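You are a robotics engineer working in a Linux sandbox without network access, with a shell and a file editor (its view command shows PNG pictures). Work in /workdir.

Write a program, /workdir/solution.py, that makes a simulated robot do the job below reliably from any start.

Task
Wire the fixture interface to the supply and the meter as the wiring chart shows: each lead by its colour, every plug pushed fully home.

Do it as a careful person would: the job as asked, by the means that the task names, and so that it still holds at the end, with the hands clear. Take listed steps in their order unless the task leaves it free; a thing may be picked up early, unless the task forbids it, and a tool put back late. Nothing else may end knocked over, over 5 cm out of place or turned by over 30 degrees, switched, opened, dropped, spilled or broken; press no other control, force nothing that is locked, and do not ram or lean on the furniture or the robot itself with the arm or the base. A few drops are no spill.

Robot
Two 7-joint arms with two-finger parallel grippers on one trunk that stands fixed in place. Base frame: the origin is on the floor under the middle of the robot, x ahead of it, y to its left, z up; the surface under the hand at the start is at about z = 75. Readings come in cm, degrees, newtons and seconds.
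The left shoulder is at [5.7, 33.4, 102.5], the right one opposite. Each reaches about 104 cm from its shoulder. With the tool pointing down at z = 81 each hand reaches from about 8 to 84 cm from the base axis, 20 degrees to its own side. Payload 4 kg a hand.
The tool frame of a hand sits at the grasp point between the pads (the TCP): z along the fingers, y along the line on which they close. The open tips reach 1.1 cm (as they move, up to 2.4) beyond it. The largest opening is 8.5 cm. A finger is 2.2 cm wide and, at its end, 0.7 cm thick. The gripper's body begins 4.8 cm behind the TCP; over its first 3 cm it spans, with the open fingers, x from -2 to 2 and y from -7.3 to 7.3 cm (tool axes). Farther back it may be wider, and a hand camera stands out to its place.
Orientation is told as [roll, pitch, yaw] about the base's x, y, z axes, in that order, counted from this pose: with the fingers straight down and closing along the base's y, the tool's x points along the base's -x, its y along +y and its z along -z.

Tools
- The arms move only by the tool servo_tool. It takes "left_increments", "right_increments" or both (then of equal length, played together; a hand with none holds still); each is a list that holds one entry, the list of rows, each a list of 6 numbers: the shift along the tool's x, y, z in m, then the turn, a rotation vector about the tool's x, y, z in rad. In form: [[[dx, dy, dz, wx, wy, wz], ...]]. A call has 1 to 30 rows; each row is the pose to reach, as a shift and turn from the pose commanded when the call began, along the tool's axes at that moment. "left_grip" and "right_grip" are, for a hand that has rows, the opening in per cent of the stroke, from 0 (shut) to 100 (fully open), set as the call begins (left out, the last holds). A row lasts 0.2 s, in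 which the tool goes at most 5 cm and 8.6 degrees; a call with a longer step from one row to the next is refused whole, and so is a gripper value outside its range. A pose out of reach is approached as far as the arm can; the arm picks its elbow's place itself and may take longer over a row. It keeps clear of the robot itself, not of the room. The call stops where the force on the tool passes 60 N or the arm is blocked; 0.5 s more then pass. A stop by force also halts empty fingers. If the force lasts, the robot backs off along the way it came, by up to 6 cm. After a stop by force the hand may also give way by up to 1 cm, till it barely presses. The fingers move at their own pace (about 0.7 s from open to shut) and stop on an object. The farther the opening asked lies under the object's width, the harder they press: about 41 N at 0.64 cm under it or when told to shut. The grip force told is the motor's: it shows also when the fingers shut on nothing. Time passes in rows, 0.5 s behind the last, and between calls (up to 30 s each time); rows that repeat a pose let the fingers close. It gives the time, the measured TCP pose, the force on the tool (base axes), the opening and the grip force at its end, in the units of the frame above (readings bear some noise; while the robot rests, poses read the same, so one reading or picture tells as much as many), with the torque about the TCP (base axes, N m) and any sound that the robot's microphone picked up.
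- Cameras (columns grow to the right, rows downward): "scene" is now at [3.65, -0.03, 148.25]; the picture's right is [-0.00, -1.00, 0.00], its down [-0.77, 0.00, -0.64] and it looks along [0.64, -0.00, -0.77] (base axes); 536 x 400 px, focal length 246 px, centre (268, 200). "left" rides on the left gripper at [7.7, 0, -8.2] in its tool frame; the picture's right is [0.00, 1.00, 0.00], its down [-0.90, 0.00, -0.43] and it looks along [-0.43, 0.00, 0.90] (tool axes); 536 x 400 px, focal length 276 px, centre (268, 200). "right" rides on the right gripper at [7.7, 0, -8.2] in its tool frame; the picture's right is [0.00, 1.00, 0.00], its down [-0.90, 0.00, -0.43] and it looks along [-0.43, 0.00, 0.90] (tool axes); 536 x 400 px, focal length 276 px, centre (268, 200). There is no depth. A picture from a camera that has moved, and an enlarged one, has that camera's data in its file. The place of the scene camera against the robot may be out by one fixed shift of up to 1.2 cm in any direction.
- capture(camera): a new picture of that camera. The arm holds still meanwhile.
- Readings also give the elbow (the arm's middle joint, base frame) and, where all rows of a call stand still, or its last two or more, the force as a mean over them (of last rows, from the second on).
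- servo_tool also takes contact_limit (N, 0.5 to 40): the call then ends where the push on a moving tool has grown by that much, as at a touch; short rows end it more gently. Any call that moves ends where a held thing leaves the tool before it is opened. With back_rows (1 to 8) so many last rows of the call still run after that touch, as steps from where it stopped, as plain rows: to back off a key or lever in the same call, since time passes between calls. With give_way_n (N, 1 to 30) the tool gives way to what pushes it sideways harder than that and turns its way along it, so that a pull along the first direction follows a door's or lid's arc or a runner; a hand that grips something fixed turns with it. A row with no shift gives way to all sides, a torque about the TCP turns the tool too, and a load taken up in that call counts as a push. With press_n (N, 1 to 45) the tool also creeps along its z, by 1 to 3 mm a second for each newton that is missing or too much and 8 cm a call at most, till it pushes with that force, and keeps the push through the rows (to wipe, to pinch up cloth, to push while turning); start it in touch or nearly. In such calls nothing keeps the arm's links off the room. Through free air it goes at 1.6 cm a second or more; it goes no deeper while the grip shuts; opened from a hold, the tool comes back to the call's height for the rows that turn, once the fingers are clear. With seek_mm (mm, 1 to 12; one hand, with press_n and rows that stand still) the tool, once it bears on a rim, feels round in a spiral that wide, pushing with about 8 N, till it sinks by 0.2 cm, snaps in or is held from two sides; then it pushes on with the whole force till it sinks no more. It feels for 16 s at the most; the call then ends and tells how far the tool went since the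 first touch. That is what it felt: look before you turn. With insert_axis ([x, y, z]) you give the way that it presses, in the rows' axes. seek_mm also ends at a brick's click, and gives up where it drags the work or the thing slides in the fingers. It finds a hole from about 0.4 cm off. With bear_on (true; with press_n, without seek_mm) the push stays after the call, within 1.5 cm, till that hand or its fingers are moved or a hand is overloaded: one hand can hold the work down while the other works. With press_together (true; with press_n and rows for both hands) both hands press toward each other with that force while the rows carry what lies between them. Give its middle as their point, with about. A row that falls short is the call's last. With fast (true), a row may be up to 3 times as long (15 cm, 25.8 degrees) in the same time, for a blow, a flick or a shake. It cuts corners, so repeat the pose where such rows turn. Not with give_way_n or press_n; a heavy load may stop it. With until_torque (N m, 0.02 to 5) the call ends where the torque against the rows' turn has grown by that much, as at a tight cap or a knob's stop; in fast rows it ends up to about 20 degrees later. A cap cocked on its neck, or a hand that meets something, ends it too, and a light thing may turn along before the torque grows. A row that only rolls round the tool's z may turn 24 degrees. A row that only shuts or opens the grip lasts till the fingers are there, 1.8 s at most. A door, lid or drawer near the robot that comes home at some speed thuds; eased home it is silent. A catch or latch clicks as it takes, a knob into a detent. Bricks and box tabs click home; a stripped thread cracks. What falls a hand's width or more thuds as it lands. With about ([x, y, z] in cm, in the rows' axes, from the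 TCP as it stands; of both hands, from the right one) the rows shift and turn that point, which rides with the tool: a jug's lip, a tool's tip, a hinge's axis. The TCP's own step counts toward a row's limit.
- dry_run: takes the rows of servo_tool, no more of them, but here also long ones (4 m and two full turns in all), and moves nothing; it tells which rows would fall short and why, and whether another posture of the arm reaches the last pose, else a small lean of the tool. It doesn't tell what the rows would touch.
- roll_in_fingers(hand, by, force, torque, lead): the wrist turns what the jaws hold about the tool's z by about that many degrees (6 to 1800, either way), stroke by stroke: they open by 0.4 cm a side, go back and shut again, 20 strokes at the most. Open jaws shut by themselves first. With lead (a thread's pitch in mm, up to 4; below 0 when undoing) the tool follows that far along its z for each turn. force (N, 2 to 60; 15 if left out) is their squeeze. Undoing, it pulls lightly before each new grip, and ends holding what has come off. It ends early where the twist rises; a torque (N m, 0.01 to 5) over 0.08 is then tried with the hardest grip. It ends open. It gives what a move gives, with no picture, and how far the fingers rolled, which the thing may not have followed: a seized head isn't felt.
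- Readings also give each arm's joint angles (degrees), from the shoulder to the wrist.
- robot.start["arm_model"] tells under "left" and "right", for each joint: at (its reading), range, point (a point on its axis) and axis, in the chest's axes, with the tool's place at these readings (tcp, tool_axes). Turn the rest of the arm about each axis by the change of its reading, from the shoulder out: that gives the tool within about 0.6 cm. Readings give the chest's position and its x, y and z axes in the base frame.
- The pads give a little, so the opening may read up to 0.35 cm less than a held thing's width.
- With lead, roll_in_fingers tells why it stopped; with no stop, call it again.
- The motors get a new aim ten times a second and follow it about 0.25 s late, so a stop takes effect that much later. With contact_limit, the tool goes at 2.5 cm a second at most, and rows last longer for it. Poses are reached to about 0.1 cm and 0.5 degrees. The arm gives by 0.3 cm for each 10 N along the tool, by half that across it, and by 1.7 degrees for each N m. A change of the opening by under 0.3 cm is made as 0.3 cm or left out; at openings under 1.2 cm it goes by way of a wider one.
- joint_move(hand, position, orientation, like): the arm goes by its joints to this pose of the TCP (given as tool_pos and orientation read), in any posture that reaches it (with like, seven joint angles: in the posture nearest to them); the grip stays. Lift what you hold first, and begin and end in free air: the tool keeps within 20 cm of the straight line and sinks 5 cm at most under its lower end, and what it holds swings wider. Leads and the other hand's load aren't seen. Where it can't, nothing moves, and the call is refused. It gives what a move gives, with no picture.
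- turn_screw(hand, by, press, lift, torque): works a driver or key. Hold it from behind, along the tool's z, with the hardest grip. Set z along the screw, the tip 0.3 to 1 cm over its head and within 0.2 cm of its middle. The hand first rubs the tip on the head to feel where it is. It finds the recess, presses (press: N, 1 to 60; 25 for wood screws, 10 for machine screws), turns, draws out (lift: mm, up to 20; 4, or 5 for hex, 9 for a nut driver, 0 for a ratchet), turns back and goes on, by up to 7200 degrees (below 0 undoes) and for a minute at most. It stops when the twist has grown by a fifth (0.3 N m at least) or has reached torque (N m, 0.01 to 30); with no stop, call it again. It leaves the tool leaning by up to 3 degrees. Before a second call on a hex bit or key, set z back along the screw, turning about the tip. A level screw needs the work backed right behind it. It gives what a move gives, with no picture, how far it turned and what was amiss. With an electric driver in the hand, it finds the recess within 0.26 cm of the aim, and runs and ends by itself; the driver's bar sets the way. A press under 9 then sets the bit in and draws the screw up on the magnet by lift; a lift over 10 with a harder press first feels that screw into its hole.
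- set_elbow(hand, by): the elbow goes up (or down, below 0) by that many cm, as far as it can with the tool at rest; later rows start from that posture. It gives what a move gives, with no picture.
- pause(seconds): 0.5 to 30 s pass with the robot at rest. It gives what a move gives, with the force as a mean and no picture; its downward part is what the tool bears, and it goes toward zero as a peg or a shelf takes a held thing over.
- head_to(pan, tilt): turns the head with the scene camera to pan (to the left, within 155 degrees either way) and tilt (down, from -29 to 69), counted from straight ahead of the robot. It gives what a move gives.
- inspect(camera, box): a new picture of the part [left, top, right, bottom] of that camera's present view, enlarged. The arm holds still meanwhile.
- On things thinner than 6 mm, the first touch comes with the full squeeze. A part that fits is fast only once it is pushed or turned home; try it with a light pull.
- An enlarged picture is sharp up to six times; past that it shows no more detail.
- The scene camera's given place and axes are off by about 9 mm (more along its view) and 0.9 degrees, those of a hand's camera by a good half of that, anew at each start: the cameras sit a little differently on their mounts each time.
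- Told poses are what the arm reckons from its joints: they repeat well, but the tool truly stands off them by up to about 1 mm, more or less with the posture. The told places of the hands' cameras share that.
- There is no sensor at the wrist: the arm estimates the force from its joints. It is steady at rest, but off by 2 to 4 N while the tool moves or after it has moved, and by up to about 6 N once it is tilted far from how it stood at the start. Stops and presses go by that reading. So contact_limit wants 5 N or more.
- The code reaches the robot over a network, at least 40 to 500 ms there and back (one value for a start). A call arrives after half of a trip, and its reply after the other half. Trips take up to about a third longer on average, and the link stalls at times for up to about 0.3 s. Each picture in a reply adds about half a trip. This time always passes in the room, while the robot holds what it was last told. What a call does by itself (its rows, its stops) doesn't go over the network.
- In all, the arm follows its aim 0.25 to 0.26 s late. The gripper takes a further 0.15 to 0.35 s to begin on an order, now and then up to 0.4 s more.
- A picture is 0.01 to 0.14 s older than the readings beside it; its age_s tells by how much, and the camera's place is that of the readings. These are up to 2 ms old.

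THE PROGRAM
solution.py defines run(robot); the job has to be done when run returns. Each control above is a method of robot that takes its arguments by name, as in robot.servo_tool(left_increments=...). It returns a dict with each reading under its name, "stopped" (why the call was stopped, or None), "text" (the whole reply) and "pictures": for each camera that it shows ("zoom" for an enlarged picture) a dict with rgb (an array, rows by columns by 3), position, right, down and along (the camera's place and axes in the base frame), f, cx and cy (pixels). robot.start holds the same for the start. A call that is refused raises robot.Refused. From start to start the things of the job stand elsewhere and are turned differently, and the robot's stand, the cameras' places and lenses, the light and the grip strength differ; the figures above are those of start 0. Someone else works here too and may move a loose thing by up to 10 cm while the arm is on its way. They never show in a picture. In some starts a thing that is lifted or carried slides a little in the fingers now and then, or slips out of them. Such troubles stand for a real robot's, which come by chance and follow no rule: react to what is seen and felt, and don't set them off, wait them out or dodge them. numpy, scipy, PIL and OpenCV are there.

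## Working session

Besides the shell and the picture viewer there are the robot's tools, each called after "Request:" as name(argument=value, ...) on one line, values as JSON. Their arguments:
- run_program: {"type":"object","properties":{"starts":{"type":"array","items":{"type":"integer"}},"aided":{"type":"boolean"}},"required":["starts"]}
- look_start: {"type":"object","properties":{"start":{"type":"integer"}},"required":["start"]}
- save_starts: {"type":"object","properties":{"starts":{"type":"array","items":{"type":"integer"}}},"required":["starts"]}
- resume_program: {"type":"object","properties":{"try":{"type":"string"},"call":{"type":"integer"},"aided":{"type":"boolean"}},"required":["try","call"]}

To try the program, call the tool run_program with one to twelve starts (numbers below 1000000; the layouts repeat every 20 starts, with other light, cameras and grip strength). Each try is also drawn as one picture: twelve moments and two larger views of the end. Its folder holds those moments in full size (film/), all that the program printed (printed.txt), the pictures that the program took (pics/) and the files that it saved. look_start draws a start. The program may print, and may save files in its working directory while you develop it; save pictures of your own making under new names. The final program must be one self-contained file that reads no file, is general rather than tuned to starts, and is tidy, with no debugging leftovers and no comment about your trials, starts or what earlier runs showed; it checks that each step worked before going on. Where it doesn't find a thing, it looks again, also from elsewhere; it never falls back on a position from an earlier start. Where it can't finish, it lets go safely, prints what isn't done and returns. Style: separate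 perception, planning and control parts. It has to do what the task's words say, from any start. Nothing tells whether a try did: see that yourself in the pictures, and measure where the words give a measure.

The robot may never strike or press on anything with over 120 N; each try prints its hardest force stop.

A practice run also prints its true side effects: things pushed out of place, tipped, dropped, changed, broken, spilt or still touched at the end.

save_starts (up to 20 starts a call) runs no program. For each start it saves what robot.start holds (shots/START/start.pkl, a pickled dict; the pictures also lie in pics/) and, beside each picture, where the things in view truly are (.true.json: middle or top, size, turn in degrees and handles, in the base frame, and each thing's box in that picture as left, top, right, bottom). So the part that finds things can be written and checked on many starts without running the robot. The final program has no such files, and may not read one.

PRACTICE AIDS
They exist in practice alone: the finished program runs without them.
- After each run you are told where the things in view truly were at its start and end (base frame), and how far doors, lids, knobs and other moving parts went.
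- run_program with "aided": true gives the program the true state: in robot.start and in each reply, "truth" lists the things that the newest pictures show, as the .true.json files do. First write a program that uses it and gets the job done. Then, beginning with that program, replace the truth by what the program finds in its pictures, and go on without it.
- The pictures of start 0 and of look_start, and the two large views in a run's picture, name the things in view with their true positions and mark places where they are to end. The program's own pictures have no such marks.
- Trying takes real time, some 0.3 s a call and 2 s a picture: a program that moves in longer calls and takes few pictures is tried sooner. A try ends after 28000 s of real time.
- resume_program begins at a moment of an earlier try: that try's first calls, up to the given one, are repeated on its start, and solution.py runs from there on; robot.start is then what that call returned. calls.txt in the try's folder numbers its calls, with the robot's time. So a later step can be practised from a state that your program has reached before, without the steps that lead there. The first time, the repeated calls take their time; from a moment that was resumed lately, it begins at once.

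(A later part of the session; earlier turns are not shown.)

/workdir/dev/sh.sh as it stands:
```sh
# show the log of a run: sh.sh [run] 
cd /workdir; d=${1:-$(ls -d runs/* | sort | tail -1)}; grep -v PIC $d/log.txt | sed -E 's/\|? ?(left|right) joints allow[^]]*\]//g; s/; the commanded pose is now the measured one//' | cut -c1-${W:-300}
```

```bash
cd /workdir; cat parts/p70_job.py
```

```text
# ============================================================================
# The job
# ============================================================================

def find_boxes(machine):
    """The socket rows as the scene camera shows them."""
    for (pan, tilt), radius in product(((0, 50), (0, 58), (20, 50), (-20, 50)), (22, 16)):
        machine.turn_head(pan, tilt)
        for ahead, across in ((0, 0), (0, 14), (0, -14), (-14, 0), (14, 0)):
            point = level(pan) * (58 + ahead) + level(pan + 90) * across + UP * (BENCH_GUESS + BOX_HEIGHT)
            rows = find_rows(find_rings(machine.look("scene", point, radius), point, (30, 36), 0.08))
            if rows:
                return rows
    raise Setback("the sockets of the interface, the supply and the meter weren't found")


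def survey(machine):
    """Measures the socket rows with all cameras, which also tells the faults of the cameras and the arms."""
    for hand in machine.hands.values():
        machine.unwind(hand, waiting_stance(hand, 230))
    rows = find_boxes(machine)
    view = machine.look("scene", Bench(rows).middle, 16)
    sightings = [("scene", view, *match_sockets(view, all_sockets(rows), 1.0))]
    for hand in machine.hands.values():
        slack = 3.2
        for azimuth, lean, across in ((200, -5, 0), (185, 34, -7), (195, 28, 7), (275, -30, 4), (390, -18, 6),
                                      (450, 10, 2), (450, 30, 9)):
            bench = Bench(rows)
            point = bench.middle + bench.interface.left * hand.side * across - bench.interface.back
            machine.move({hand: machine.viewing(hand, point, hand.side * azimuth, lean, 28)})
            view = machine.capture(hand.name)
            indices, pixels = match_sockets(view, all_sockets(rows), slack)
            if len(indices) >= 8:
                sightings.append((hand.name, view, indices, pixels))
                rows, faults, miss = adjust(rows, machine.faults, sightings)
                machine.allow_for(faults)
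                slack = 1.6
        machine.move({hand: waiting_stance(hand, 450)})
        machine.move({hand: waiting_stance(hand, 270)})
        if sum(camera == hand.name for camera, *_ in sightings) < 4 or miss > RING_NOISE:
            raise Setback(f"the {hand.name} camera's views of the sockets don't agree")
    return Bench(rows)


def read_wiring(machine, bench):
    """The leads that the chart asks for; notes where the chart stands."""
    frame = chart_frame(bench.rows)
    for nearer, radius, across in product((0, -5, 5), (17, 14, 20), (0, 6, -6)):
        tried = frame.nudged([0, across, nearer, 0, 0, 0])
        reading = read_chart(machine.look("scene", tried.at, radius), tried)
        if reading:
            leads, bench.chart = reading
            return leads
    raise Setback("the wiring chart couldn't be read")


class Patching:
    """Puts in one lead. The hand on its side (near) serves the instrument, the other (far) the interface."""

    def __init__(self, machine, bench, lead, done):
        self.machine, self.bench, self.lead, self.colour = machine, bench, lead, lead.colour
        self.side = INSTRUMENT_SIDES[lead.instrument]
        self.near, self.far = (machine.left, machine.right)[::self.side]
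        self.hands = (self.far, self.near)
        self.boxes = {self.near: lead.instrument, self.far: "interface"}
        self.free = {box: [k for k in range(SOCKET_COUNTS[box]) if all(other.sockets.get(box) != k for other in done)]
                     for box in lead.sockets}
        self.place = bench.hanging_place(self.side)
        self.catch_leans = {hand: 40.0 for hand in self.hands}
        self.caught, self.tried_plugs = set(), []

    def socket(self, hand):
        return self.bench.rows[self.boxes[hand]].sockets()[self.lead.sockets[self.boxes[hand]]]

    def azimuth(self, hand):
        """The side from which a hand comes to its socket: the instrument's end, or the interface's front."""
        return self.bench.rows[self.boxes[hand]].heading + (self.side * 90 if hand is self.near else 180)

    def other(self, hand):
        return self.far if hand is self.near else self.near

    def holders(self):
        return [hand for hand in self.hands if hand.hold]

    def run(self, attempts=16):
        """Goes on from whatever the hands hold, after much trouble from the bench again; tells whether it worked."""
        setbacks, troubled = 0, False
        for _ in range(attempts):
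            try:
                if troubled:
                    self.regroup()
                    if setbacks % 4 == 0:
                        self.lay_down()
                if self.advance():
                    return True
                troubled = False
            except Setback as setback:
                print(f"{self.colour} lead: {setback}")
                setbacks, troubled = setbacks + 1, True
        return False

    def advance(self):
        """Takes the lead as far as its sockets, or as far as a new grip on a plug that lay badly in the fingers."""
        if not self.holders():
            self.pick_up()
        if len(self.holders()) == 1:
            self.hoist(*self.holders())
            self.catch(self.other(*self.holders()))
        for hand in (self.near, self.far):
            if not (15 < slant_of(hand.hold) < 60 and self.measure_hold(hand) and ready_for_socket(hand.hold)):
                self.let_hang(hand)
                self.catch(hand)
                return False
        self.plug_in()
        return True

    # --- from the bench into one hand

    def waiting_stance(self, hand):
        return waiting_stance(hand, 270) if hand is self.near else waiting_stance(hand, 200, 25)

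    def stand_by(self, hands):
        """Takes empty hands up and aside; they turn far only there, upright."""
        goals = {hand: self.waiting_stance(hand) for hand in hands if not hand.is_at(self.waiting_stance(hand))}
        unturned = {hand: stance(goal.at, stance_angles(hand.aim)[0]) for hand, goal in goals.items()
                    if hand.side * hand.numbers(hand.aim)[3] > 330}
        if unturned:
            self.machine.move(goals | unturned)
        if goals:
            self.machine.move(goals)

    def search(self):
        """A view of the lead's plugs on the bench, and their poses."""
        machine, bench = self.machine, self.bench
        scene = [("scene", 30, 6, 20), ("scene", 30, 20, 13), ("scene", 30, -6, 13), ("scene", 42, 6, 16),
                 ("scene", 12, -6, 16)]
        own = [(self.near.name, across, back, 25) for across, back in ((30, -5), (30, 15), (42, 5), (12, -6))]
        for camera, across, back, radius in scene + own:
            point = bench.beside(self.side, across, back)
            if camera != "scene":
                machine.move({self.near: machine.viewing(self.near, point, self.side * 270, -15, 36)},
                             openings={self.near: STROKE})
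            view = machine.look(camera, point, radius)
            plugs = [seen.pose for seen in find_lying(view, self.colour, bench.height)
                     if seen.quality > SURE and bench.near_boxes(seen.pose.at)]
            if plugs:
                return view, plugs[:2]
        raise Setback("it isn't to be seen on the bench")

    def pick_up(self):
        machine, hand, height = self.machine, self.near, self.bench.height
        self.stand_by(self.hands)
        view, plugs = self.search()
        penalties = [25 * crowding(view, self.colour, plug)
                     + 4 * sum(np.linalg.norm(plug.at - tried) < 1 for tried in self.tried_plugs) for plug in plugs]

        def over(rise):
            return hand.within_reach(pick.tool(plug, height).shifted(UP * rise), 1.0)

        for plug, pick in ranked_picks(self.bench, hand, plugs, penalties)[:25]:
            if machine.reaches(hand, [over(18), over(0)]):
                break
        else:
            raise Setback("its plugs can't be reached")
        self.tried_plugs.append(plug.at)
        machine.move({hand: over(18)}, openings={hand: PICK_OPENING})
        for rise in (9, 2.5):
            machine.move({hand: over(rise)})
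            flat = Pose(np.r_[plug.at[:2], height + BODY_WIDTH / 2], axes_from(plug.axes[:, 2] * [1, 1, 0], UP))
            seen = fit_plug([machine.look(hand.name, plug.at, 4)], self.colour, flat, LYING_SPREAD, hand.fingers())
            if seen.quality < SURE:
                raise Setback("the plug isn't where it was seen")
            plug = seen.pose
        machine.move({hand: over(0)}, pace=0.2, contact_limit=12)
        machine.grip(hand, plug)
        self.caught.discard(hand)
        machine.move({hand: over(8)}, pace=0.5)

    # --- the other plug, hanging, into the other hand

    def dangling_stance(self, hand):
        """The near hand stands upright; the far one is rolled toward its shoulder, so that the cord falls free."""
        angles = (self.side * 410, 0) if hand is self.near else (180, USUAL_SLANT, -self.side * 60)
        return hand.within_reach(dangling(hand.hold, self.place, *angles))

    def catch_azimuth(self, hand):
        return self.side * (445 if hand is self.near else 205)

    def hoist(self, hand):
        """Lifts the lead till its other plug is clear, and takes it to the hanging place."""
        goal = self.dangling_stance(hand)
        if not hand.is_at(goal):
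            azimuth, lean, _ = stance_angles(hand.aim)
            over_boxes = abs((hand.aim.at - self.bench.middle) @ self.bench.interface.left) < 18
            top = np.r_[hand.aim.at[:2], goal.at[2] + 6 * over_boxes]
            self.machine.move({hand: hand.within_reach(stance(top, azimuth, max(lean, -15)))}, pace=0.6)
            self.machine.move({hand: goal}, pace=0.7)

    def let_hang(self, hand):
        """Lets go of a plug near where it will hang from the other hand; the next catch allows for its slant."""
        machine, azimuth = self.machine, self.catch_azimuth(hand)
        if hand in self.caught:
            self.catch_leans[hand] = np.clip(self.catch_leans[hand] + USUAL_SLANT - slant_of(hand.hold), 32, 50)
        machine.move({hand: backed_off(placing(hand.hold.at, self.place, azimuth, 45), 3, 4)}, pace=0.6)
        machine.move({self.other(hand): self.dangling_stance(self.other(hand))}, pace=0.6)
        machine.let_go([hand], CATCH_OPENING)
        machine.move({hand: backed_off(hand.aim, 7)}, pace=0.4)

    def watch_hanging(self, hand):
        """Looks down at the hanging plug till it is at rest; gives the last view and the plug's pose."""
        machine = self.machine
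        for turn, lean in ((15, 25), (0, 10), (25, 35)):
            azimuth = self.catch_azimuth(hand) + self.side * turn * (1 if hand is self.far else -2)
            tool = machine.viewing(hand, self.place, azimuth, lean, 28)
            if hand.aim.gap(tool)[0] > 25:
                machine.move({hand: backed_off(tool, 8, 3)}, openings={hand: CATCH_OPENING})
            machine.move({hand: tool}, openings={hand: CATCH_OPENING})
            places, misses = [], 0
            while misses < 4 and len(places) < 24:
                machine.wait(0.5 + 0.25 * (len(places) % 2))
                view = machine.look(hand.name, self.place, 8)
                seen = find_hanging(view, self.colour, self.place)
                if seen.quality < SURE:
                    misses += 1
                    continue
                places.append(seen.pose.at)
                if len(places) >= 3 and np.ptp(view.project(places[-3:]), axis=0).max() \
                        * view.pixel_size(seen.pose.at) < 0.15:
                    return view, seen.pose
        raise Setback("the other plug isn't seen to hang at rest")

    def catch(self, hand):
        machine, way_in = self.machine, (self.catch_azimuth(hand), self.catch_leans[hand])
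        above, plug = self.watch_hanging(hand)
        machine.move({hand: backed_off(catching(hand, plug, *way_in), 7)})
        views = [above, machine.look(hand.name, plug.at, 4.5)]
        upright = Pose(plug.at, axes_from(-UP, plug.axes[:, 0]))
        seen = best_of(fit_plug(views, self.colour, upright.shifted(unit(plug.at - above.at) * farther),
                                HANGING_SPREAD, hand.fingers()) for farther in (0, -0.8, 0.8))
        if seen.quality < SURE:
            raise Setback("the hanging plug isn't where it was seen")
        machine.move({hand: catching(hand, seen.pose, *way_in)}, pace=0.4)
        machine.grip(hand, seen.pose)
        self.caught.add(hand)
        machine.move({hand: hand.aim.shifted(UP * 5)}, pace=0.4)

    # --- both plugs into their sockets

    def measure_hold(self, shown):
        """A hand shows its plug from the side to the other's camera; tells whether it was seen how the plug lies."""
        machine, row, looker = self.machine, self.bench.interface, self.other(shown)
        middle = self.place + UP * 11
        middle[1] = np.clip(middle[1], -27, 27)
        apart = (row.back + row.left * self.side) * 3.5
        points = {self.near: middle + apart, self.far: middle - apart}
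        for drop in (1.8, 3.5, 0.8):
            machine.move({hand: holding(hand.hold, self.azimuth(hand), points[hand] + UP * rise)
                          for hand, rise in ((shown, -drop), (looker, drop))}, pace=0.7)
            views = [machine.look(hand.name, shown.plug.at, 3.8) for hand in (looker, shown)]
            seen = find_held(views, self.colour, shown.pose, shown.width, shown.hold)
            if seen.quality > SURE + 0.05:
                shown.hold = shown.pose.seeing(seen.pose)
                return True
        return False

    def over_sockets(self, up, out):
        return {hand: backed_off(holding(hand.hold, self.azimuth(hand), self.socket(hand), TIP), out, up)
                for hand in self.hands}

    def come_over_sockets(self):
        """Brings the pins right over their sockets, having looked whether the boxes still stand where they stood."""
        machine, rows = self.machine, self.bench.rows
        machine.move(self.over_sockets(14, 3), pace=0.7)
        for hand, box in self.boxes.items():
            rows[box] = track_row(machine.capture(hand.name), rows, box, self.free[box])
        if not all(hand.is_at(goal) for hand, goal in self.over_sockets(14, 3).items()):
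            machine.move(self.over_sockets(14, 3), pace=0.7)
        machine.move(self.over_sockets(1.6, 3), pace=0.6, contact_limit=20)
        machine.move(self.over_sockets(0.7, 0), pace=0.3, contact_limit=20)

    def see_protrusion(self, hand):
        """How far the plug stands out of the hand's socket, as its camera shows; None if it shows no plug there."""
        socket = self.socket(hand)
        seen = find_seated(self.machine.look(hand.name, socket + UP * 2, 4), self.colour, socket,
                           self.azimuth(hand), hand.fingers())
        return protrusion(seen.pose, socket) if seen.quality > SURE - 0.1 else None

    def grip_standing(self, hand, standing_out):
        """Takes the plug that stands in the hand's socket."""
        plug = Pose(self.socket(hand) + UP * (BODY_LENGTH / 2 + standing_out),
                    axes_from(-UP, level(self.azimuth(hand))))
        self.machine.move({hand: placing(USUAL_HOLD, plug.at, self.azimuth(hand), USUAL_SLANT)}, pace=0.3,
                          contact_limit=12)
        self.machine.grip(hand, plug)

    def push_home(self, hand):
        """Pushes the held plug home. One that sticks part way in is let stand free, gripped anew and pushed again."""
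        for force in (24, 25, 28, 32):
            if self.machine.press_down(hand, force):
                return
            standing_out = self.see_protrusion(hand)
            if standing_out is None or standing_out > IN_HOLE:
                raise Setback("the pin didn't find its socket")
            if standing_out < HOME / 2:
                return
            self.machine.let_go([hand], RELEASE_OPENING)
            self.grip_standing(hand, standing_out)
        raise Setback("the plug doesn't go home")

    def leave(self, hands):
        self.machine.let_go(hands, RELEASE_OPENING)
        self.machine.move({hand: backed_off(hand.aim, 5, 1.5) for hand in hands}, pace=0.3)

    def plug_in(self):
        self.come_over_sockets()
        for hand in self.hands:
            self.push_home(hand)
        self.leave(self.hands)
        for hand in self.hands:
            standing_out = self.see_protrusion(hand)
            if standing_out is not None and standing_out > HOME:
                self.grip_standing(hand, standing_out)
                self.push_home(hand)
                self.leave([hand])
        self.machine.move({hand: backed_off(hand.aim, 5, 16) for hand in self.hands}, pace=0.7)

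    # --- after trouble

    def regroup(self):
        """Gets the hands up and clear, with whatever they still hold."""
        machine, height = self.machine, self.bench.height
        empty = [hand for hand in self.hands if not hand.hold]
        if not empty:
            if min(hand.aim.at[2] for hand in self.hands) < height + 18:
                for rise, pace in ((3, 0.15), (11, 0.6)):
                    machine.move({hand: hand.aim.shifted(UP * rise) for hand in self.hands}, pace)
            return
        machine.set_fingers({hand: max(hand.width, PICK_OPENING) for hand in empty})
        for hand in empty:
            if hand.aim.at[2] < height + 30:
                out = 6 if hand.aim.at[2] > height + 6 else 0
                machine.move({hand: hand.within_reach(backed_off(hand.aim, out, 2))}, pace=0.4)
                machine.move({hand: hand.within_reach(hand.aim.shifted(UP * max(4, height + 25 - hand.aim.at[2])))})
        for hand in empty:
            try:
                self.stand_by([hand])
            finally:
                machine.unwind(hand, self.waiting_stance(hand))

    def lay_down(self):
        """Puts the lead back on the bench, and the hands aside."""
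        if len(self.holders()) == 2:
            self.let_hang(self.far)
            self.regroup()
        for hand in self.holders():
            self.hoist(hand)
            low = backed_off(holding(hand.hold, self.catch_azimuth(hand), self.place), 2, -6)
            self.machine.move({hand: low}, pace=0.5, contact_limit=12)
            self.machine.let_go([hand], CATCH_OPENING)
            self.regroup()


def run(robot):
    machine = Machine(robot)
    bench = survey(machine)
    done = []
    for lead in working_order(read_wiring(machine, bench)):
        patching = Patching(machine, bench, lead, done)
        if not patching.run():
            print(f"Not done: {lead.colour}")
            return
        done.append(lead)
    patching.stand_by(patching.hands)
    machine.look("scene", bench.middle + UP * 2, 13)
```

```bash
cd /workdir; cat parts/p10_geometry.py parts/p30_plugs.py
```

```text
# ============================================================================
# Geometry
# ============================================================================

def unit(v):
    v = np.asarray(v, float)
    return v / np.linalg.norm(v, axis=-1, keepdims=True)


def level(azimuth):
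    """The level unit vector with this azimuth (degrees from the base's x)."""
    a = np.radians(azimuth)
    return np.array([np.cos(a), np.sin(a), 0.0])


def azimuth_of(v):
    return float(np.degrees(np.arctan2(v[1], v[0])))


def wrap(degrees):
    return (degrees + 180.0) % 360.0 - 180.0


def ramp(value, none, full):
    return np.clip((value - none) / (full - none), 0.0, 1.0)


def axes_from(z, x):
    """Axes (as columns) with this z, and their x as near to the given one as may be."""
    z = unit(z)
    x = unit(np.asarray(x, float) - z * (z @ x))
    return np.column_stack([x, np.cross(z, x), z])


@dataclass
class Pose:
    at: np.ndarray
    axes: np.ndarray

    def shifted(self, shift):
        return Pose(self.at + shift, self.axes)

    def to_base(self, points):
        return self.at + np.asarray(points, float) @ self.axes.T

    def to_tool(self, points):
        return (np.asarray(points, float) - self.at) @ self.axes

    def carrying(self, other):
        """The pose in the base frame of something that has the pose `other` in this frame."""
        return Pose(self.to_base(other.at), self.axes @ other.axes)

    def seeing(self, other):
        """The pose in this frame of something that has the pose `other` in the base frame."""
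        return Pose(self.to_tool(other.at), self.axes.T @ other.axes)

    def nudged(self, change):
        """Shifted by three numbers (cm) and turned by three more (rad), all in its own axes."""
        return self.carrying(Pose(np.asarray(change[:3], float), Rotation.from_rotvec(change[3:]).as_matrix()))

    def gap(self, other):
        """Distance (cm) and angle (degrees) to another pose."""
        return (float(np.linalg.norm(other.at - self.at)),
                float(np.degrees(Rotation.from_matrix(self.axes.T @ other.axes).magnitude())))


def stance(at, azimuth, lean=0.0, roll=0.0):
    """A tool pose with the camera toward `azimuth`, the hand leaning that way by `lean`, rolled about that line."""
    return Pose(np.asarray(at, float),
                Rotation.from_euler("ZXY", [azimuth, roll, lean], degrees=True).as_matrix() * [1, -1, -1])


def stance_angles(pose):
    """Azimuth, lean and roll of a tool pose."""
    return Rotation.from_matrix(pose.axes * [1, -1, -1]).as_euler("ZXY", degrees=True)[[0, 2, 1]]


def plane_grid(centre, half, step, first=(1, 0, 0), second=(0, 1, 0)):
    """Points of a rectangle, `step` apart, as an array of rows and columns."""
    a, b = (np.arange(-round(h / step), round(h / step) + 1) * step for h in half)
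    return (np.asarray(centre, float) + a[:, None, None] * np.asarray(first, float)
            + b[None, :, None] * np.asarray(second, float))


ORIGIN = Pose(np.zeros(3), np.eye(3))


class Linkage:
    """The joints of an arm."""

    def __init__(self, start, name):
        model = start["arm_model"][name]
        chest = Pose(np.array(start["chest position"], float), np.array(start["chest axes"], float).T)
        self.angles, self.points = np.array(model["at"], float), chest.to_base(model["point"])
        self.axes = unit(np.array(model["axis"], float) @ chest.axes.T)

    def twists(self, angles):
        """For each joint, the shift and turn (as for Pose.nudged at the origin) that a radian of it gives the hand."""
        link, twists = ORIGIN, []
        for point, axis, change in zip(self.points, self.axes, np.radians(angles - self.angles)):
            twists.append(np.r_[np.cross(link.to_base(point), link.axes @ axis), link.axes @ axis])
            turn = Rotation.from_rotvec(axis * change).as_matrix()
            link = link.carrying(Pose(point - turn @ point, turn))
        return np.array(twists)


class View:
    """A picture and its pinhole camera.

    `faults` put the told camera right: a shift and a turn on its mount, then the zero errors of the seven joints
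    that carry it, whose `twists` are those of the moment of the picture.
    """

    def __init__(self, picture, faults=np.zeros(13), twists=np.zeros((7, 6))):
        self.rgb = np.asarray(picture["rgb"], np.float32)
        told = Rotation.from_matrix(np.column_stack([picture[k] for k in ("right", "down", "along")]))
        self.told, self.twists = Pose(np.asarray(picture["position"], float), told.as_matrix()), twists
        self.f = float(picture["f"])
        self.centre = np.array([picture["cx"], picture["cy"]], float) - 0.5
        self.size = np.array(self.rgb.shape[1::-1])
        self.correct(faults)

    def correct(self, faults):
        pose = ORIGIN.nudged(faults[6:] @ self.twists).carrying(self.told).nudged(faults[:6])
        self.at, self.axes = pose.at, pose.axes
        return self

    def project(self, points):
        d = (np.asarray(points, float) - self.at) @ self.axes
        return self.centre + self.f * d[..., :2] / np.maximum(d[..., 2:], 1e-3)

    def ray(self, pixels):
        flat = (np.asarray(pixels, float) - self.centre) / self.f
        return unit(np.concatenate([flat, np.ones(flat.shape[:-1] + (1,))], -1) @ self.axes.T)

    def on_plane(self, pixels, point, normal=UP):
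        d = self.ray(pixels)
        return self.at + d * ((np.asarray(point) - self.at) @ normal / (d @ normal))[..., None]

    def shows(self, points):
        pixels = self.project(points)
        return np.all((pixels >= 0) & (pixels <= self.size - 1), axis=-1)

    def sample(self, points, image=None):
        """The picture's values at a grid of points; zero where it doesn't show them."""
        pixels = np.clip(self.project(points), -1e4, 1e4).astype(np.float32)
        return cv2.remap(self.rgb if image is None else image, pixels[..., 0], pixels[..., 1],
                         cv2.INTER_LINEAR, borderMode=cv2.BORDER_CONSTANT)

    def pixel_size(self, point):
        return float(np.linalg.norm(np.asarray(point) - self.at)) / self.f


# ============================================================================
# Perception: plugs. A plug's frame sits in the middle of its body, z along the pin.
# ============================================================================

def likeness(rgb, colour, grey):
    """How much each pixel looks like a lead of this colour (0 to 1); `grey` is the bench's brightness."""
    hue, saturation, value = np.moveaxis(cv2.cvtColor(rgb.astype(np.float32) / 255, cv2.COLOR_RGB2HSV), -1, 0)
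    if colour == "black":
        return ramp(value / grey, 0.72, 0.5) * ramp(saturation * value, 0.17, 0.1)
    if colour == "white":
        return ramp(value, min(1.02 * grey, 0.8), min(1.2 * grey, 0.92)) * ramp(saturation, 0.24, 0.14)
    middle, spread = HUES[colour]
    return ramp(np.abs(wrap(hue - middle)), 1.4 * spread, 0.8 * spread) * ramp(saturation, 0.2, 0.36) \
        * ramp(value, 0.06, 0.12)


def bench_grey(view):
    """The brightness of the bench, or of what else is plain and grey in a picture."""
    brightest, darkest = view.rgb[::4, ::4].max(-1) / 255, view.rgb[::4, ::4].min(-1) / 255
    plain = brightest[(brightest > 0.33) & (darkest > 0.75 * brightest)]
    return float(np.median(plain)) if plain.size else 0.55


def find_blobs(view, colour, point, most=8):
    """Pixels of the patches of this colour that are about as large as a plug at `point`."""
    scale = min(1.0, 8 * view.pixel_size(point))
    match = cv2.resize(likeness(view.rgb, colour, bench_grey(view)), None, fx=scale, fy=scale,
                       interpolation=cv2.INTER_AREA)
    per_cm = scale / view.pixel_size(point)
    score = cv2.GaussianBlur(match, (0, 0), 0.5 * per_cm) - cv2.GaussianBlur(match, (0, 0), 2.0 * per_cm)
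    peaks = np.argwhere((score == ndimage.maximum_filter(score, int(2 * per_cm))) & (score > 0.3))
    return (peaks[np.argsort(-score[tuple(peaks.T)])[:most], ::-1] + 0.5) / scale - 0.5


@dataclass
class Block:
    pose: Pose
    half: np.ndarray

    def hides(self, eye, points, beyond=False):
        """Which lines of sight to the points cross the block on their way (with `beyond`: anywhere)."""
        start = self.pose.to_tool(eye)
        way = self.pose.to_tool(points) - start
        way = np.where(np.abs(way) < 1e-9, 1e-9, way)
        one, other = (-self.half - start) / way, (self.half - start) / way
        enters, leaves = np.minimum(one, other).max(-1), np.maximum(one, other).min(-1)
        return (enters < leaves) & (beyond | (enters < 1))

    def distance(self, points):
        return np.linalg.norm(np.maximum(np.abs(self.pose.to_tool(points)) - self.half, 0), axis=-1)


def block(pose, middle, half):
    return Block(pose.nudged([*middle, 0, 0, 0]), np.asarray(half, float))


def finger_blocks(tool, width):
    """The two finger tips of a hand, with a small margin."""
    return [block(tool, [0, side * (width / 2 + 0.45), -0.5], [PAD_HALF_WIDTH + 0.1, 0.42, PAD_TIP + 0.6])
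            for side in (1, -1)]


def outline_samples():
    """Balls whose rims can lie on a plug's outline: centre, the line they sit on, their side, radius, part."""
    inner = np.array([BODY_WIDTH, BODY_WIDTH, BODY_LENGTH]) / 2 - BODY_ROUNDING
    x, y, z = axes = np.eye(3)
    samples = []
    for along, first, second in ((0, 1, 2), (1, 2, 0), (2, 0, 1)):
        for a, b, share in product((1, -1), (1, -1), np.linspace(-0.9, 0.9, 12 if along == 2 else 6)):
            sides = a * axes[first], b * axes[second]
            samples.append(((sides[0] + sides[1] + share * axes[along]) * inner, axes[along], sides,
                            BODY_ROUNDING, BODY))
    for side in (x, -x):
        for share in np.linspace(0.2, 0.85, 4):
            samples.append((-z * (BODY_LENGTH / 2 + share * BOOT_LENGTH), z, (side, side),
                            np.interp(share, [0, 1], BOOT_RADII), BOOT))
        for share in np.linspace(0.2, 0.85, 9):
            samples.append((z * (BODY_LENGTH / 2 + share * PIN_LENGTH), z, (side, side), PIN_RADIUS, PIN))
    return [np.array(column) for column in zip(*samples)]


BODY, BOOT, PIN = range(3)
OUTLINE = outline_samples()


def outline(plug, view, hiding):
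    """Points of a plug's outline as the view would show it, their outward normals and their parts."""
    centres, lines, sides, radii, parts = OUTLINE
    normals = unit(np.cross(lines, centres - plug.to_tool(view.at)))
    facing = np.einsum("kij,kj->ki", sides, normals)
    outward = np.where(facing[:, 0] >= 0, 1.0, -1.0)
    normals = (normals * outward[:, None]) @ plug.axes.T
    points = plug.to_base(centres) + normals * radii[:, None]
    body = block(plug, [0, 0, 0], np.array([BODY_WIDTH, BODY_WIDTH, BODY_LENGTH]) / 2)
    ends = [block(plug, [0, 0, TIP[2] / 2], [0.26, 0.26, TIP[2] / 2]), block(plug, [0, 0, -2], [0.4, 0.4, 1])]
    merged = np.where(parts == BODY, np.any([end.hides(view.at, points, True) for end in ends], axis=0),
                      body.hides(view.at, points, True))
    seen = (facing[:, 1] * outward >= 0) & ~merged & view.shows(points)
    for obstacle in hiding:
        seen &= ~obstacle.hides(view.at, points)
    return points[seen], normals[seen], parts[seen]


def find_edges(view, colour, grey, points, normals, parts, reach):
    """For each outline point: how far out along its normal the plug's edge lies, and how clear it is."""
    step = max(0.02, 0.5 * view.pixel_size(points[0]))
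    count = int(np.ceil(2 * reach / step))
    offsets = np.arange(-count - 4, count + 5) * step
    strip = view.sample(points[:, None] + normals[:, None] * offsets[:, None])
    match = likeness(strip, colour, grey)
    shaded = match if colour in HUES else np.maximum(match, 0.6 * ramp(np.ptp(strip, axis=-1), 45, 25))
    inside, outside = (shaded[:, :-8] + shaded[:, 1:-7]) / 2, (match[:, 8:] + match[:, 7:-1]) / 2
    roots = ndimage.gaussian_filter1d(np.sqrt(strip + 8), 0.8, axis=1)
    change = np.linalg.norm(roots[:, 5:-3] - roots[:, 3:-5], axis=-1)
    clear = change ** 2 / (change ** 2 + 0.8) * np.where(parts[:, None] == PIN, 0.5, inside * (1 - 0.7 * outside))
    offsets = offsets[4:-4]
    favour = clear * change ** 0.5 * np.exp(-0.5 * (offsets / reach) ** 2)
    best, rows = np.clip(favour.argmax(1), 1, len(offsets) - 2), np.arange(len(points))
    near = best[:, None] + [-1, 0, 1]
    weights = favour[rows[:, None], near] ** 2 + 1e-12
    return (weights * offsets[near]).sum(1) / weights.sum(1), clear[rows, best]


@dataclass
class Sighting:
    """A plug's pose, and the share of its outline that the pictures bear out."""
    pose: Pose
    quality: float


def fit_plug(views, colour, guess, spread, hiding=(), start=None, reaches=(0.4, 0.3, 0.2, 0.15, 0.1, 0.07)):
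    """Fits a plug's outline to the views. `spread` tells how far (cm, degrees; plug's axes) the guess may be off."""
    spread = np.r_[spread[:3], np.radians(spread[3:]), np.full(3 * len(views), VIEW_DISAGREEMENT)]
    greys = [bench_grey(view) for view in views]
    state = np.r_[np.zeros(6) if start is None else start, np.zeros(3 * len(views))]
    quality = 0.0
    for reach in reaches:
        plug = guess.nudged(state[:6])
        slopes, misses, clears = [], [], []
        for k, view in enumerate(views):
            points, normals, parts = outline(plug.shifted(state[6 + 3 * k:9 + 3 * k]), view, hiding)
            if len(points):
                miss, clear = find_edges(view, colour, greys[k], points, normals, parts, reach)
                slope = np.zeros((len(points), len(state)))
                slope[:, :3], slope[:, 3:6] = normals @ guess.axes, np.cross(points - plug.at, normals) @ plug.axes
                slope[:, 6 + 3 * k:9 + 3 * k] = normals
                slopes.append(slope), misses.append(miss), clears.append(clear)
        if not slopes:
            return Sighting(plug, 0.0)
        slope, miss, clear = np.vstack(slopes), np.concatenate(misses), np.concatenate(clears)
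        step = np.zeros(len(state))
        for tolerance in (reach, reach / 2, reach / 3):
            weights = clear / (1 + ((miss - slope @ step) / tolerance) ** 2) / EDGE_NOISE ** 2
            step = np.linalg.solve(slope.T @ (slope * weights[:, None]) + np.diag(spread ** -2),
                                   slope.T @ (weights * miss) - state / spread ** 2)
        state = state + step
        tolerance = max(0.045, max(view.pixel_size(plug.at) for view in views))
        quality = float(np.mean(ramp(clear, 0.05, 0.3) * np.exp(-0.5 * ((miss - slope @ step) / tolerance) ** 2)))
    return Sighting(guess.nudged(state[:6]), quality)


def best_of(sightings):
    return max(sightings, key=lambda sighting: sighting.quality, default=Sighting(None, 0.0))


def stands_out(view, colour, plug):
    """How far a lying plug is borne out by its surroundings: filled with its colour, set off, and on a cord."""
    along, across = plug.axes[:, 2], plug.axes[:, 1]
    body = plane_grid(plug.at, (1.0, 0.3), 0.1, along, across)
    beside = np.vstack([plane_grid(plug.at + across * side * 1.6, (1.6, 0.2), 0.2, along, across) for side in (1, -1)])
    fan = np.array([level(azimuth_of(-along) + turn) for turn in range(-50, 51, 2)])
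    cord = plug.to_base([0, 0, -BODY_LENGTH / 2 - BOOT_LENGTH]) + np.linspace(0.4, 1.4, 4)[:, None, None] * fan
    if not view.shows(beside).all():
        return 0.0
    body, beside, cord = (likeness(view.sample(points), colour, bench_grey(view)) for points in (body, beside, cord))
    return float(ramp(body.mean(), 0.2, 0.6) * ramp(beside.mean(), 0.5, 0.2) * ramp(cord.max(1).mean(), 0.0, 0.4))


def find_lying(view, colour, height):
    """The plugs of this colour that lie on a level surface in the view, the clearest first."""
    found = []
    for pixel in find_blobs(view, colour, view.on_plane(view.size / 2, UP * height), 14):
        point = view.on_plane(pixel, UP * (height + BODY_WIDTH / 2))
        fits = [fit_plug([view], colour, Pose(point, axes_from(level(azimuth), UP)), LYING_SPREAD)
                for azimuth in range(0, 360, 30)]
        found.append(best_of(Sighting(fit.pose, fit.quality * stands_out(view, colour, fit.pose)) for fit in fits))
    return sorted(found, key=lambda sighting: -sighting.quality)


def find_hanging(view, colour, expected):
    """The plug of this colour that hangs pin down near `expected`."""
    found = []
    for pixel, rise, azimuth in product(find_blobs(view, colour, expected, 4), (-3, 0, 3), (0, 30, 60)):
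        point = view.on_plane(pixel, expected + UP * rise)
        if np.linalg.norm((point - expected)[:2]) < 10:
            found.append(fit_plug([view], colour, Pose(point, axes_from(-UP, level(azimuth))), HANGING_SPREAD))
    return best_of(found)


def find_held(views, colour, tool, width, hold):
    """The plug in a hand's fingers, which may have slid and turned since it lay at `hold`."""
    roll = np.arccos(np.clip((width + 0.03 - 2 * BODY_ROUNDING) / (BODY_WIDTH - 2 * BODY_ROUNDING) / 2 ** 0.5, 0, 1))
    roll = np.pi / 4 - roll if width > BODY_WIDTH + 0.1 else 0.0
    flat = tool.carrying(Pose(hold.at * [1, 0, 1], axes_from(hold.axes[:, 2] * [1, 0, 1], [1, 0, 0])))
    fingers = finger_blocks(tool, width)
    rough = best_of(fit_plug(views, colour, flat.nudged([0, 0, 0, 0, 0, sign * roll]), HELD_SPREAD, fingers,
                             np.r_[across, 0, along, 0, np.radians(turn), 0])
                    for sign, across, along, turn in
                    product((1, -1) if roll else (0,), (-0.5, 0, 0.5), (-0.5, 0, 0.5), (-10, 0, 10)))
    return best_of(fit_plug(views, colour, rough.pose, HELD_SPREAD, fingers,
                            np.r_[across, 0, 0, 0, np.radians(turn), 0], (0.1, 0.1, 0.07))
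                   for across, turn in product(np.linspace(-0.3, 0.3, 7), (-4, 0, 4)))


def find_seated(view, colour, socket, heading, hiding=()):
    """The plug that stands in a socket, or on it."""
    home = Pose(socket + UP * BODY_LENGTH / 2, axes_from(-UP, level(heading)))
    return best_of(fit_plug([view], colour, home.nudged([0, 0, 0, 0, 0, np.radians(roll)]), SEATED_SPREAD, hiding,
                            np.r_[0, 0, -proud, 0, 0, 0]) for proud, roll in product((0, 0.6, 1.3), (0, 30, 60)))


def protrusion(plug, socket):
    """How far a plug stands out of its socket, more than one that is home."""
    return float(plug.at[2] - socket[2] - BODY_LENGTH / 2)


def crowding(view, colour, plug):
    """The share of the room for the fingers, beside a lying plug, that other leads take up."""
    room = plane_grid(plug.at - plug.axes[:, 2] * 0.6 - UP * 0.3, (2.0, 2.3), 0.1, plug.axes[:, 2], plug.axes[:, 1])
    rgb, grey = view.sample(room), bench_grey(view)
    return float(np.mean(np.max([likeness(rgb, other, grey) for other in COLOURS
                                 if other not in (colour, "black")], axis=0) > 0.7))
```

```bash
cd /workdir; cat dev/log.py dev/trace.py dev/sum.py; cat dev/kin.py; cat tmp/ed.py
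```

```text
# ---- development overlay -------------------------------------------------
import builtins, pickle, time
np.set_printoptions(suppress=True, precision=2, linewidth=220)
def log(*a):
    with open('log.txt','a') as f: builtins.print(*a,file=f)
class Spy:
    def __init__(s,robot):
        s.r=robot; s.start=robot.start; s.Refused=robot.Refused; s.n=0; s.last=dict(robot.start); s.tag=''; s.extra=lambda:None; s.t0=time.time(); s.truth=robot.start.get('truth')
        if len(s.start.get('pictures') or {})<3: s.start=dict(s.start,pictures={c:robot.capture(camera=c)['pictures'][c] for c in('scene','left','right')})
    def __getattr__(s,name):
        fn=getattr(s.r,name)
        def call(**kw):
            s.n+=1
            try: rep=fn(**kw)
            except s.r.Refused as e:
                log(s.n,'REFUSED',name,e); raise
            s.last.update(rep)
            if rep.get('truth') is not None: s.truth=rep['truth']
            if name in('capture','inspect'):
                pic=dict(list(rep['pictures'].values())[0]); fn_=f"{s.n:03d}_{s.tag}_{kw['camera']}"
                cv2.imwrite(fn_+'.png',pic.pop('rgb')[...,::-1])
                pickle.dump(dict(pic=pic,camera=kw['camera'],truth=rep.get('truth'),extra=s.extra(),read={k:v for k,v in s.last.items() if k not in('pictures','arm_model','truth','text')}),open(fn_+'.pkl','wb'))
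                log(s.n,'PIC',fn_)
            elif name=='dry_run': log(s.n,'DRY',{k:v for k,v in rep.items() if k not in ('truth','pictures','text') and not k.startswith(('left_','right_','chest','head'))},rep['text'][:400].replace('\n',' | '))
            else:
                hs=[h for h in('left','right') if h+'_increments' in kw or kw.get('hand')==h]
                txt=[l for l in rep['text'].split('\n') if not l.startswith(('time','left_','right_','chest','head'))]
                log(s.n,name[:5],'t',rep.get('time'),'r%d'%(time.time()-s.t0),{k:(round(v,1) if isinstance(v,float) else v) for k,v in kw.items() if 'incre' not in k and k not in('insert_axis','like','position','orientation')} or '',*[f"{h[0].upper()} {rep[h+'_tool_pos']} {rep[h+'_orientation']} F{rep[h+'_force']} w{rep[h+'_width']}/{rep[h+'_gripper_force']:.0f} J{[int(j) for j in rep[h+'_joint angles']]}".replace(', ',',') for h in hs],' | '.join(txt)[:420])
            return rep
        return call
def _trace():
    G=globals(); S={}
    def near_truth(colour,pose):
        T=[t for t in (S['spy'].truth or []) if t['name']==colour+' patch plug']
        if not T or pose is None: return ''
        t=min(T,key=lambda t:np.linalg.norm(t['centre']-pose.at)); return f"err {pose.to_base([0,0,0.29])-t['centre']} tilt {t['tilt']}"
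    depth=[0]
    def wrapfit(name):
        fn=G[name]
        def w(*a,**k):
            depth[0]+=1; t=time.process_time()
            try: r=fn(*a,**k)
            finally: depth[0]-=1
            if depth[0]==0:
                for s in (r if isinstance(r,list) else [r])[:3]:
                    log('   FIT',name,a[1],'q%.2f'%s.quality,*(() if s.pose is None else (s.pose.at,'tilt %.1f az %.0f'%(np.degrees(np.arccos(np.clip(-s.pose.axes[2,2],-1,1))),azimuth_of(s.pose.axes[:,2 if abs(s.pose.axes[2,2])<.7 else 0])),near_truth(a[1],s.pose))),'cpu %.1f'%(time.process_time()-t))
            return r
        G[name]=w
    for n in ('fit_plug','find_lying','find_hanging','find_held','find_seated'): wrapfit(n)
    def wrapm(name):
        fn=getattr(Patching,name)
        def w(self,*a,**k):
            log('>>',self.colour,name,*[getattr(x,'name','') for x in a]); old=S['spy'].tag; S['spy'].tag=self.colour+'_'+name.replace('_','')
            try: r=fn(self,*a,**k)
            except Setback as e: log('SETBACK',name,e); raise
            finally: S['spy'].tag=old
            if name in('measure_hold','catch','pick_up'): log('   HOLD',*[f"{h.name} {h.hold.at} slant {slant_of(h.hold):.1f} w {h.width} ready {ready_for_socket(h.hold)}" for h in (a or self.holders())])
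            if name=='see_protrusion': log('   PROUD',a[0].name,r if r is None else round(r,2))
            return r
        setattr(Patching,name,w)
    for n,f in list(vars(Patching).items()):
        if n in('pick_up','search','hoist','let_hang','watch_hanging','catch','measure_hold','push_home','plug_in','regroup','lay_down','come_over_sockets','see_protrusion','grip_standing','take_out'): wrapm(n)
    sv=G['survey']
    def survey(m):
        S['spy'].extra=lambda:dict(mounts=m.faults,holds={h.name:(h.hold.at,h.hold.axes) for h in m.hands.values() if h.hold})
        b=sv(m); log('SURVEY',[(r.middle,round(float(r.heading),1)) for r in b.rows.values()],[(x[:3],np.degrees(x[3:])) for x in m.faults.values()])
        pickle.dump((m.faults,[(k,r.middle,r.heading,r.count) for k,r in b.rows.items()]),open('survey.pk','wb')); return b
    G['survey']=survey
    rp=G['ranked_picks']
    def ranked_picks(b,h,plugs,pen):
        r=rp(b,h,plugs,pen); log('   PICKS',np.round(pen,1),[(p.at[:2],k) for p,k in r[:2]]); return r
    G['ranked_picks']=ranked_picks
    tr=G['track_row']
    def track_row(view,rows,box,free):
        t=time.process_time(); r=tr(view,rows,box,free); S0=rows[box].sockets()[free]; rings=find_rings(view,rows[box].middle,(13,13+rows[box].count*1.7)); D=cdist(S0,rings[:,:3]) if len(rings) else np.full((len(S0),1),9.); ok=D.min(1)<.5
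        log('   TRACK',box,'MOVED %s %.1f'%(r.middle-rows[box].middle,r.heading-rows[box].heading) if r is not rows[box] else 'same',f'{ok.sum()}/{len(free)}',*(((rings[D.argmin(1)][ok,:3]-S0[ok]).mean(0)[:2],'min %.2f'%rings[D.argmin(1)][ok,3].min()) if ok.any() else ()),'false',rings[cdist(rings[:,:3],all_sockets(rows)).min(1)>.8,3][:2],'cpu %.1f'%(time.process_time()-t)); return r
    G['track_row']=track_row
    run0=G['run']
    def run(robot):
        S['spy']=Spy(robot); (G.get('dev_run') or run0)(S['spy'])
    G['run']=run
_trace()
# compact per-lead summary of runs: sum.py run...
import sys,re
for run in sys.argv[1:]:
    L=open(run+'/log.txt').read().split('\n'); print('==',run); cur=None; out=[]; grip=''
    def flush():
        if out: print(' ',cur,' '.join(out))
    for l in L:
        m=re.match(r'>> (\w+) (\w+) ?(\w*)',l)
        if m:
            if m[1]!=cur: flush(); cur=m[1]; out=[]
            step=m[2]
            if step in('let_hang','regroup','lay_down','grip_standing','take_out'): out.append(step.upper()+m[3][:1])
        elif 'PICKS' in l:
            m=re.search(r'turn=(\d+), pitch=(\d+), roll=(-?\d+)',l); out.append('pick'+('' if m and m.groups()==('0','52','0') else str(m and m.groups())))
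        elif 'HOLD' in l:
            m=re.search(r'HOLD (\w)\w+ \[ *(\S+) +\S+ +(\S+?) *\] slant (\S+) w (\S+) ready (\w)',l)
            if m and step=='measure_hold': out.append(f"{m[1]}:{float(m[4]):.0f}{'' if m[6]=='T' else '!'}q{q}"+(f"w{m[5]}" if float(m[5])>1.4 else ''))
        elif 'FIT' in l:
            q=re.search(r' q(\S+)',l)[1].lstrip('0')
        elif 'press_n' in l:
            w=re.search(r'first touch: \[(\S+), (\S+), (\S+)\]',l); g=re.search(r'w\S+/(\d+)',l)
            out.append('P'+(f"({(float(w[1])**2+float(w[2])**2)**.5:.2f},{-float(w[3]):.1f})" if w else '(-)')+('' if 'snap' in l else 'NOSNAP')); grip=g[1] if g else ''
        elif 'PROUD' in l: out.append('z'+l.split()[-1]+'q'+q)
        elif 'TRACK' in l and ('MOVED' in l or ' 0/' in l): out.append('{'+l.strip()[:60]+'}')
        elif l.startswith('SETBACK'):
            t='<'+l.split(' ',2)[2][:70]+'>'
            if not out or out[-1]!=t: out.append(t)
        elif l.startswith('FINAL'): flush(); out=[]; print(' ',l[:400])
        elif re.search('heard: (?!snap)',l): out.append('~'+re.search(r'heard: (\w+)',l)[1])
    flush(); print('  grip',grip,'t',re.findall(r' t (\S+) r(\d+)','\n'.join(L))[-1])
class Kin:
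    def __init__(s,start,h):
        m=start['arm_model'][h]; c=np.array(start['chest position']); A=np.array(start['chest axes']).T
        s.at=np.array(m['at']); s.rng=np.array(m['range']); s.pt=np.array(m['point'])@A.T+c; s.ax=np.array(m['axis'])@A.T
        s.ax/=np.linalg.norm(s.ax,axis=1)[:,None]
        s.tcp=A@np.array(m['tcp'])+c; s.Q=Rot.from_matrix(A@np.array(m['tool_axes']).T).as_matrix()
    def fk(s,q):
        Rs=Rot.from_rotvec(s.ax*np.radians(q-s.at)[:,None]).as_matrix()
        R=np.eye(3); t=np.zeros(3); P=[];A=[]
        for i in range(7):
            P.append(R@s.pt[i]+t); A.append(R@s.ax[i])
            t=t+R@(s.pt[i]-Rs[i]@s.pt[i]); R=R@Rs[i]
        return R@s.tcp+t,R@s.Q,np.array(P),np.array(A)
    def ik(s,p,Q,q0,it=80):
        q=np.array(q0,float)
        for _ in range(it):
            p1,Q1,P,A=s.fk(q)
            e=np.r_[(p-p1)/30,Rot.from_matrix(Q@Q1.T).as_rotvec()]
            if np.linalg.norm(e)<1e-3: break
            J=np.vstack([np.cross(A,p1-P).T/30,A.T])
            d=J.T@np.linalg.solve(J@J.T+1e-3*np.eye(6),e)
            q=np.clip(q+np.degrees(d)*min(1,0.3/np.abs(d).max()),s.rng[:,0],s.rng[:,1])
        return q,np.linalg.norm(e)
def sub(p,old,new):
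    p='/workdir/parts/'+p if '/' not in p else p
    s=open(p).read(); assert s.count(old)==1,(p,old,s.count(old)); open(p,'w').write(s.replace(old,new))
def between(p,a,b,new):
    p='/workdir/parts/'+p if '/' not in p else p
    s=open(p).read(); i=s.index(a); j=s.index(b,i) if b else len(s); open(p,'w').write(s[:i]+new+s[j:])
H,G,S,P,C,PL,CT,J='p00_head.py p10_geometry.py p20_sockets.py p30_plugs.py p40_chart.py p50_planning.py p60_control.py p70_job.py'.split()
```

```bash
cd /workdir; python dev/sum.py runs/022_* | cut -c1-900; W=330 dev/sh.sh runs/022_start2 | grep -n -B8 -m2 "SETBACK" | cut -c1-420
```

```text
== runs/022_start1
  black pick l:39q.86 r:37q.89 P(0.47,1.1)NOSNAP z0.38q.74 GRIP_STANDINGr P(0.09,0.1)NOSNAP z0.39q.73 GRIP_STANDINGr P(0.14,0.2)NOSNAP z0.33q.75 GRIP_STANDINGr P(0.06,0.1)NOSNAP z0.28q.71 GRIP_STANDINGr <the plug doesn't go home> REGROUP l:39q.93 r:38!q.88 LET_HANGr l:39q.92 r:27!q.89 LET_HANGr l:39q.94 r:34q.92 P(0.43,1.4) P(0.10,1.4) z-0.07q.67 z-0.08q.74
  orange pick <the right hand can't get to where it was sent> REGROUP <joint_move was refused: it found no way there; nothing moved> REGROUP l:38q.88 r:37q.91 P(0.04,1.0) P(0.11,1.4) z-0.09q.77 z-0.08q.72
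  red pick l:39q.91 r:37q.93 P(0.17,1.4) P(0.09,1.4) z-0.07q.80 z-0.05q.74
  yellow pick l:38q.87 r:37q.92 P(0.06,1.1) P(0.05,1.0) z0.01q.76 z-0.07q.70
  blue pick r:38q.93 l:38q.83 P(0.04,1.0) P(0.07,1.1) z-0.08q.82 z-0.08q.73
  green pick r:38q.97 l:40q.88 P(0.06,1.0) P(0.05,1.1) <the left hand can't get to where it was sent> REGROUP <the left hand can't get to where it was sent> REGROUP <the left hand can't get to where it was sent> REGROUP <the left hand can't get to where it was sent> REGROUP <the left hand can't get to where it was sent> REGROUP <the left hand can't get to where it was sent> REGROUP <the left hand can't get to where it was sent> REGROUP <the left hand can't get to where it was sent> REGROUP <the left hand can't get to where it was sent> REGROUP <the left hand can't get to where it was sent> REGROUP <the left hand can't get to where it was sent> REGROUP <the left hand can't get to where it was sent> REGROUP <the left hand can't get to where it was sent> REGROUP <the left hand can't get to where it was sent> REGROUP <the left hand can't get to where it was sent> REGROUP <the left hand can't
  grip 30 t ('815.2', '631')
== runs/022_start2
  black pick l:39q.85 r:35q.75 P(0.03,1.0) P(0.13,0.6)NOSNAP z0.49q.77 GRIP_STANDINGl P(0.19,0.2)NOSNAP z0.39q.66 GRIP_STANDINGl P(0.21,0.2)NOSNAP z0.39q.65 GRIP_STANDINGl P(0.14,0.1)NOSNAP z0.4q.67 GRIP_STANDINGl <the plug doesn't go home> REGROUP ~pop l:39!q.90 LET_HANGl l:60!q.83 LET_HANGl l:46!q.86 LET_HANGl l:46!q.86 LET_HANGl l:45!q.85 LET_HANGl l:46q.88 r:38q.84 P(0.11,1.3) P(0.11,1.3) z-0.09q.77 z-0.02q.72
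  orange pick l:38q.89 r:38q.85 P(0.06,1.0) P(0.09,1.1) z-0.07q.79 z0.1q.72
  red pick l:39q.90 r:37q.85 P(0.01,1.0) P(0.11,1.1) z-0.07q.83 z-0.08q.74
  yellow pick l:38q.92 r:38q.84 P(0.04,1.0) P(0.10,1.1) z-0.05q.79 z-0.07q.70
  blue pick <the left hand can't get to where it was sent> REGROUP <the left hand can't get to where it was sent> REGROUP <the left hand can't get to where it was sent> REGROUP <the left hand can't get to where it was sent> REGROUP LAY_DOWN REGROUP pick <a move was stopped: stopped in row 5 (right hand): the force on the to> REGROUP pick <the plug isn't where it was seen> REGROUP pick <the plug isn't where it was seen> REGROUP <the right hand can't get to where it was sent> REGROUP LAY_DOWN pick <a move was stopped: stopped in row 5 (right hand): the force on the to> REGROUP pick <the plug isn't where it was seen> REGROUP pick <a move was stopped: stopped in row 5 (right hand): the force on the to> REGROUP pick <the plug isn't where it was seen> REGROUP LAY_DOWN pick <a move was stopped: stopped in row 5 (right hand): the force on the to> REGROUP pick <the plug isn't where it was seen> R
  grip 30 t ('1068.0', '734')
== runs/022_start3
  black pick l:41q.88 r:38q.89 P(0.10,1.0) P(0.41,1.4) z-0.06q.73 z-0.04q.75
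  orange pick l:38q.88 r:37q.86 P(0.09,1.0) P(0.10,1.0) z-0.05q.76 z-0.05q.76
  red pick l:38q.87 r:37q.94 P(0.06,1.0) P(0.13,1.0) z-0.05q.80 z-0.07q.76
  yellow pick l:38q.89 r:38q.87 P(0.07,0.9) P(0.14,1.0) z-0.06q.79 z0.02q.68
  blue pick r:38q.92 l:38q.94 P(0.30,1.1) P(0.24,0.9)NOSNAP z0.39q.65 GRIP_STANDINGr P(0.04,0.1)NOSNAP z0.35q.72 GRIP_STANDINGr P(0.08,0.1)NOSNAP z0.32q.71 GRIP_STANDINGr P(0.18,0.1)NOSNAP z0.45q.71 GRIP_STANDINGr <the plug doesn't go home> REGROUP ~pop r:38q.92 l:42q.92 P(0.09,1.0) P(0.14,1.3) z0.07q.79 z-0.1q.66
  green pick r:39q.91 l:38q.91 P(0.15,1.0) P(0.15,1.3) z-0.05q.81 z-0.08q.72
  white pick r:39q.81 l:36q.77 P(0.09,1.1) P(0.14,1.1) z0.01q.62 z0.06q.69
  purple pick r:41q.98 l:50!q.96 LET_HANGl <the fingers didn't close on the plug> REGROUP <the fingers didn't close on the plug> REGROUP <the fingers didn't close on the plug> REGROUP r:41q.92 l:44!q.93 LET_HANGl <the fingers didn't close on the plug> REGROUP LAY_DOWN REGROUP ~thud pick r:38q.90 l:68!q.78 LET_HANGl r:38q.97 l:46q.91 P(0.12,1.0) P(0.11,1.0) z0.08q.73 z-0.07q.67
  grip 34 t ('1127.6', '931')
== runs/022_start4
  black pick l:38q.80 r:40q.81 P(0.06,1.0) P(0.19,1.4) z-0.12q.74 z-0.09q.76
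  orange pick l:38q.92 r:32q.94 P(0.11,1.0) P(0.10,1.0) z-0.1q.81 z-0.11q.70
  red pick l:38q.87 r:37q.92 P(0.06,1.0) P(0.13,1.1) z-0.13q.82 z-0.09q.74
  yellow pick l:38q.84 r:37q.90 P(0.05,1.0) P(0.13,1.1) z-0.09q.79 z-0.07q.68
  blue pick r:38q.94 l:37q.77w1.68 P(0.29,1.1) P(0.16,1.4) z0.11q.79 z-0.08q.72
  green pick r:38q.95 l:37q.92 P(0.06,0.9) P(0.09,1.3) z0.05q.82 z-0.05q.73
  white pick r:38q.80 l:38q.79 P(0.04,1.0) P(0.12,1.3) z-0.03q.60 z0.09q.62
  purple pick r:38q.92 l:37q.92 P(0.08,1.0) P(0.14,1.1) z0.08q.75 z-0.04q.69
  grip 33 t ('746.7', '577')
104-95 servo t 216.0 r174 {'press_n': 32, 'seek_mm': 6} L [71.75,0.92,83.21] [-1.1,-40.7,-81.0] F[-7.9,1.4,10.0] w1.28/30 J[22,63,29,58,-73,69,-75] | the left tool went since the first touch: [0.02, 0.14, -0.12]
105->> black see_protrusion left
106-   FIT find_seated black q0.67 [71.73 -0.64 81.54] tilt 0.6 az 39 err [ 0.03 -0.04 -0.15] tilt 3 cpu 0.1
107-   PROUD left 0.4
108-97 servo t 218.5 r176 {'left_grip': 27.1} L [71.74,0.92,83.21] [-1.1,-40.7,-81.0] F[1.1,0.7,-0.5] w2.28/0 J[22,63,29,59,-73,69,-75]
109->> black grip_standing left 
110-98 servo t 220.2 r178 {'contact_limit': 12} L [72.16,1.07,82.64] [0.7,-37.9,-82.5] F[1.5,-1.1,0.4] w2.28/0 J[23,64,30,57,-71,68,-76]
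111-99 servo t 222.1 r180 {'left_grip': 0.0} L [71.75,0.88,82.65] [-0.1,-38.0,-82.5] F[-3.8,3.2,2.1] w1.28/29 J[23,64,30,57,-71,68,-76]
112:SETBACK push_home the plug doesn't go home
113:SETBACK plug_in the plug doesn't go home
```

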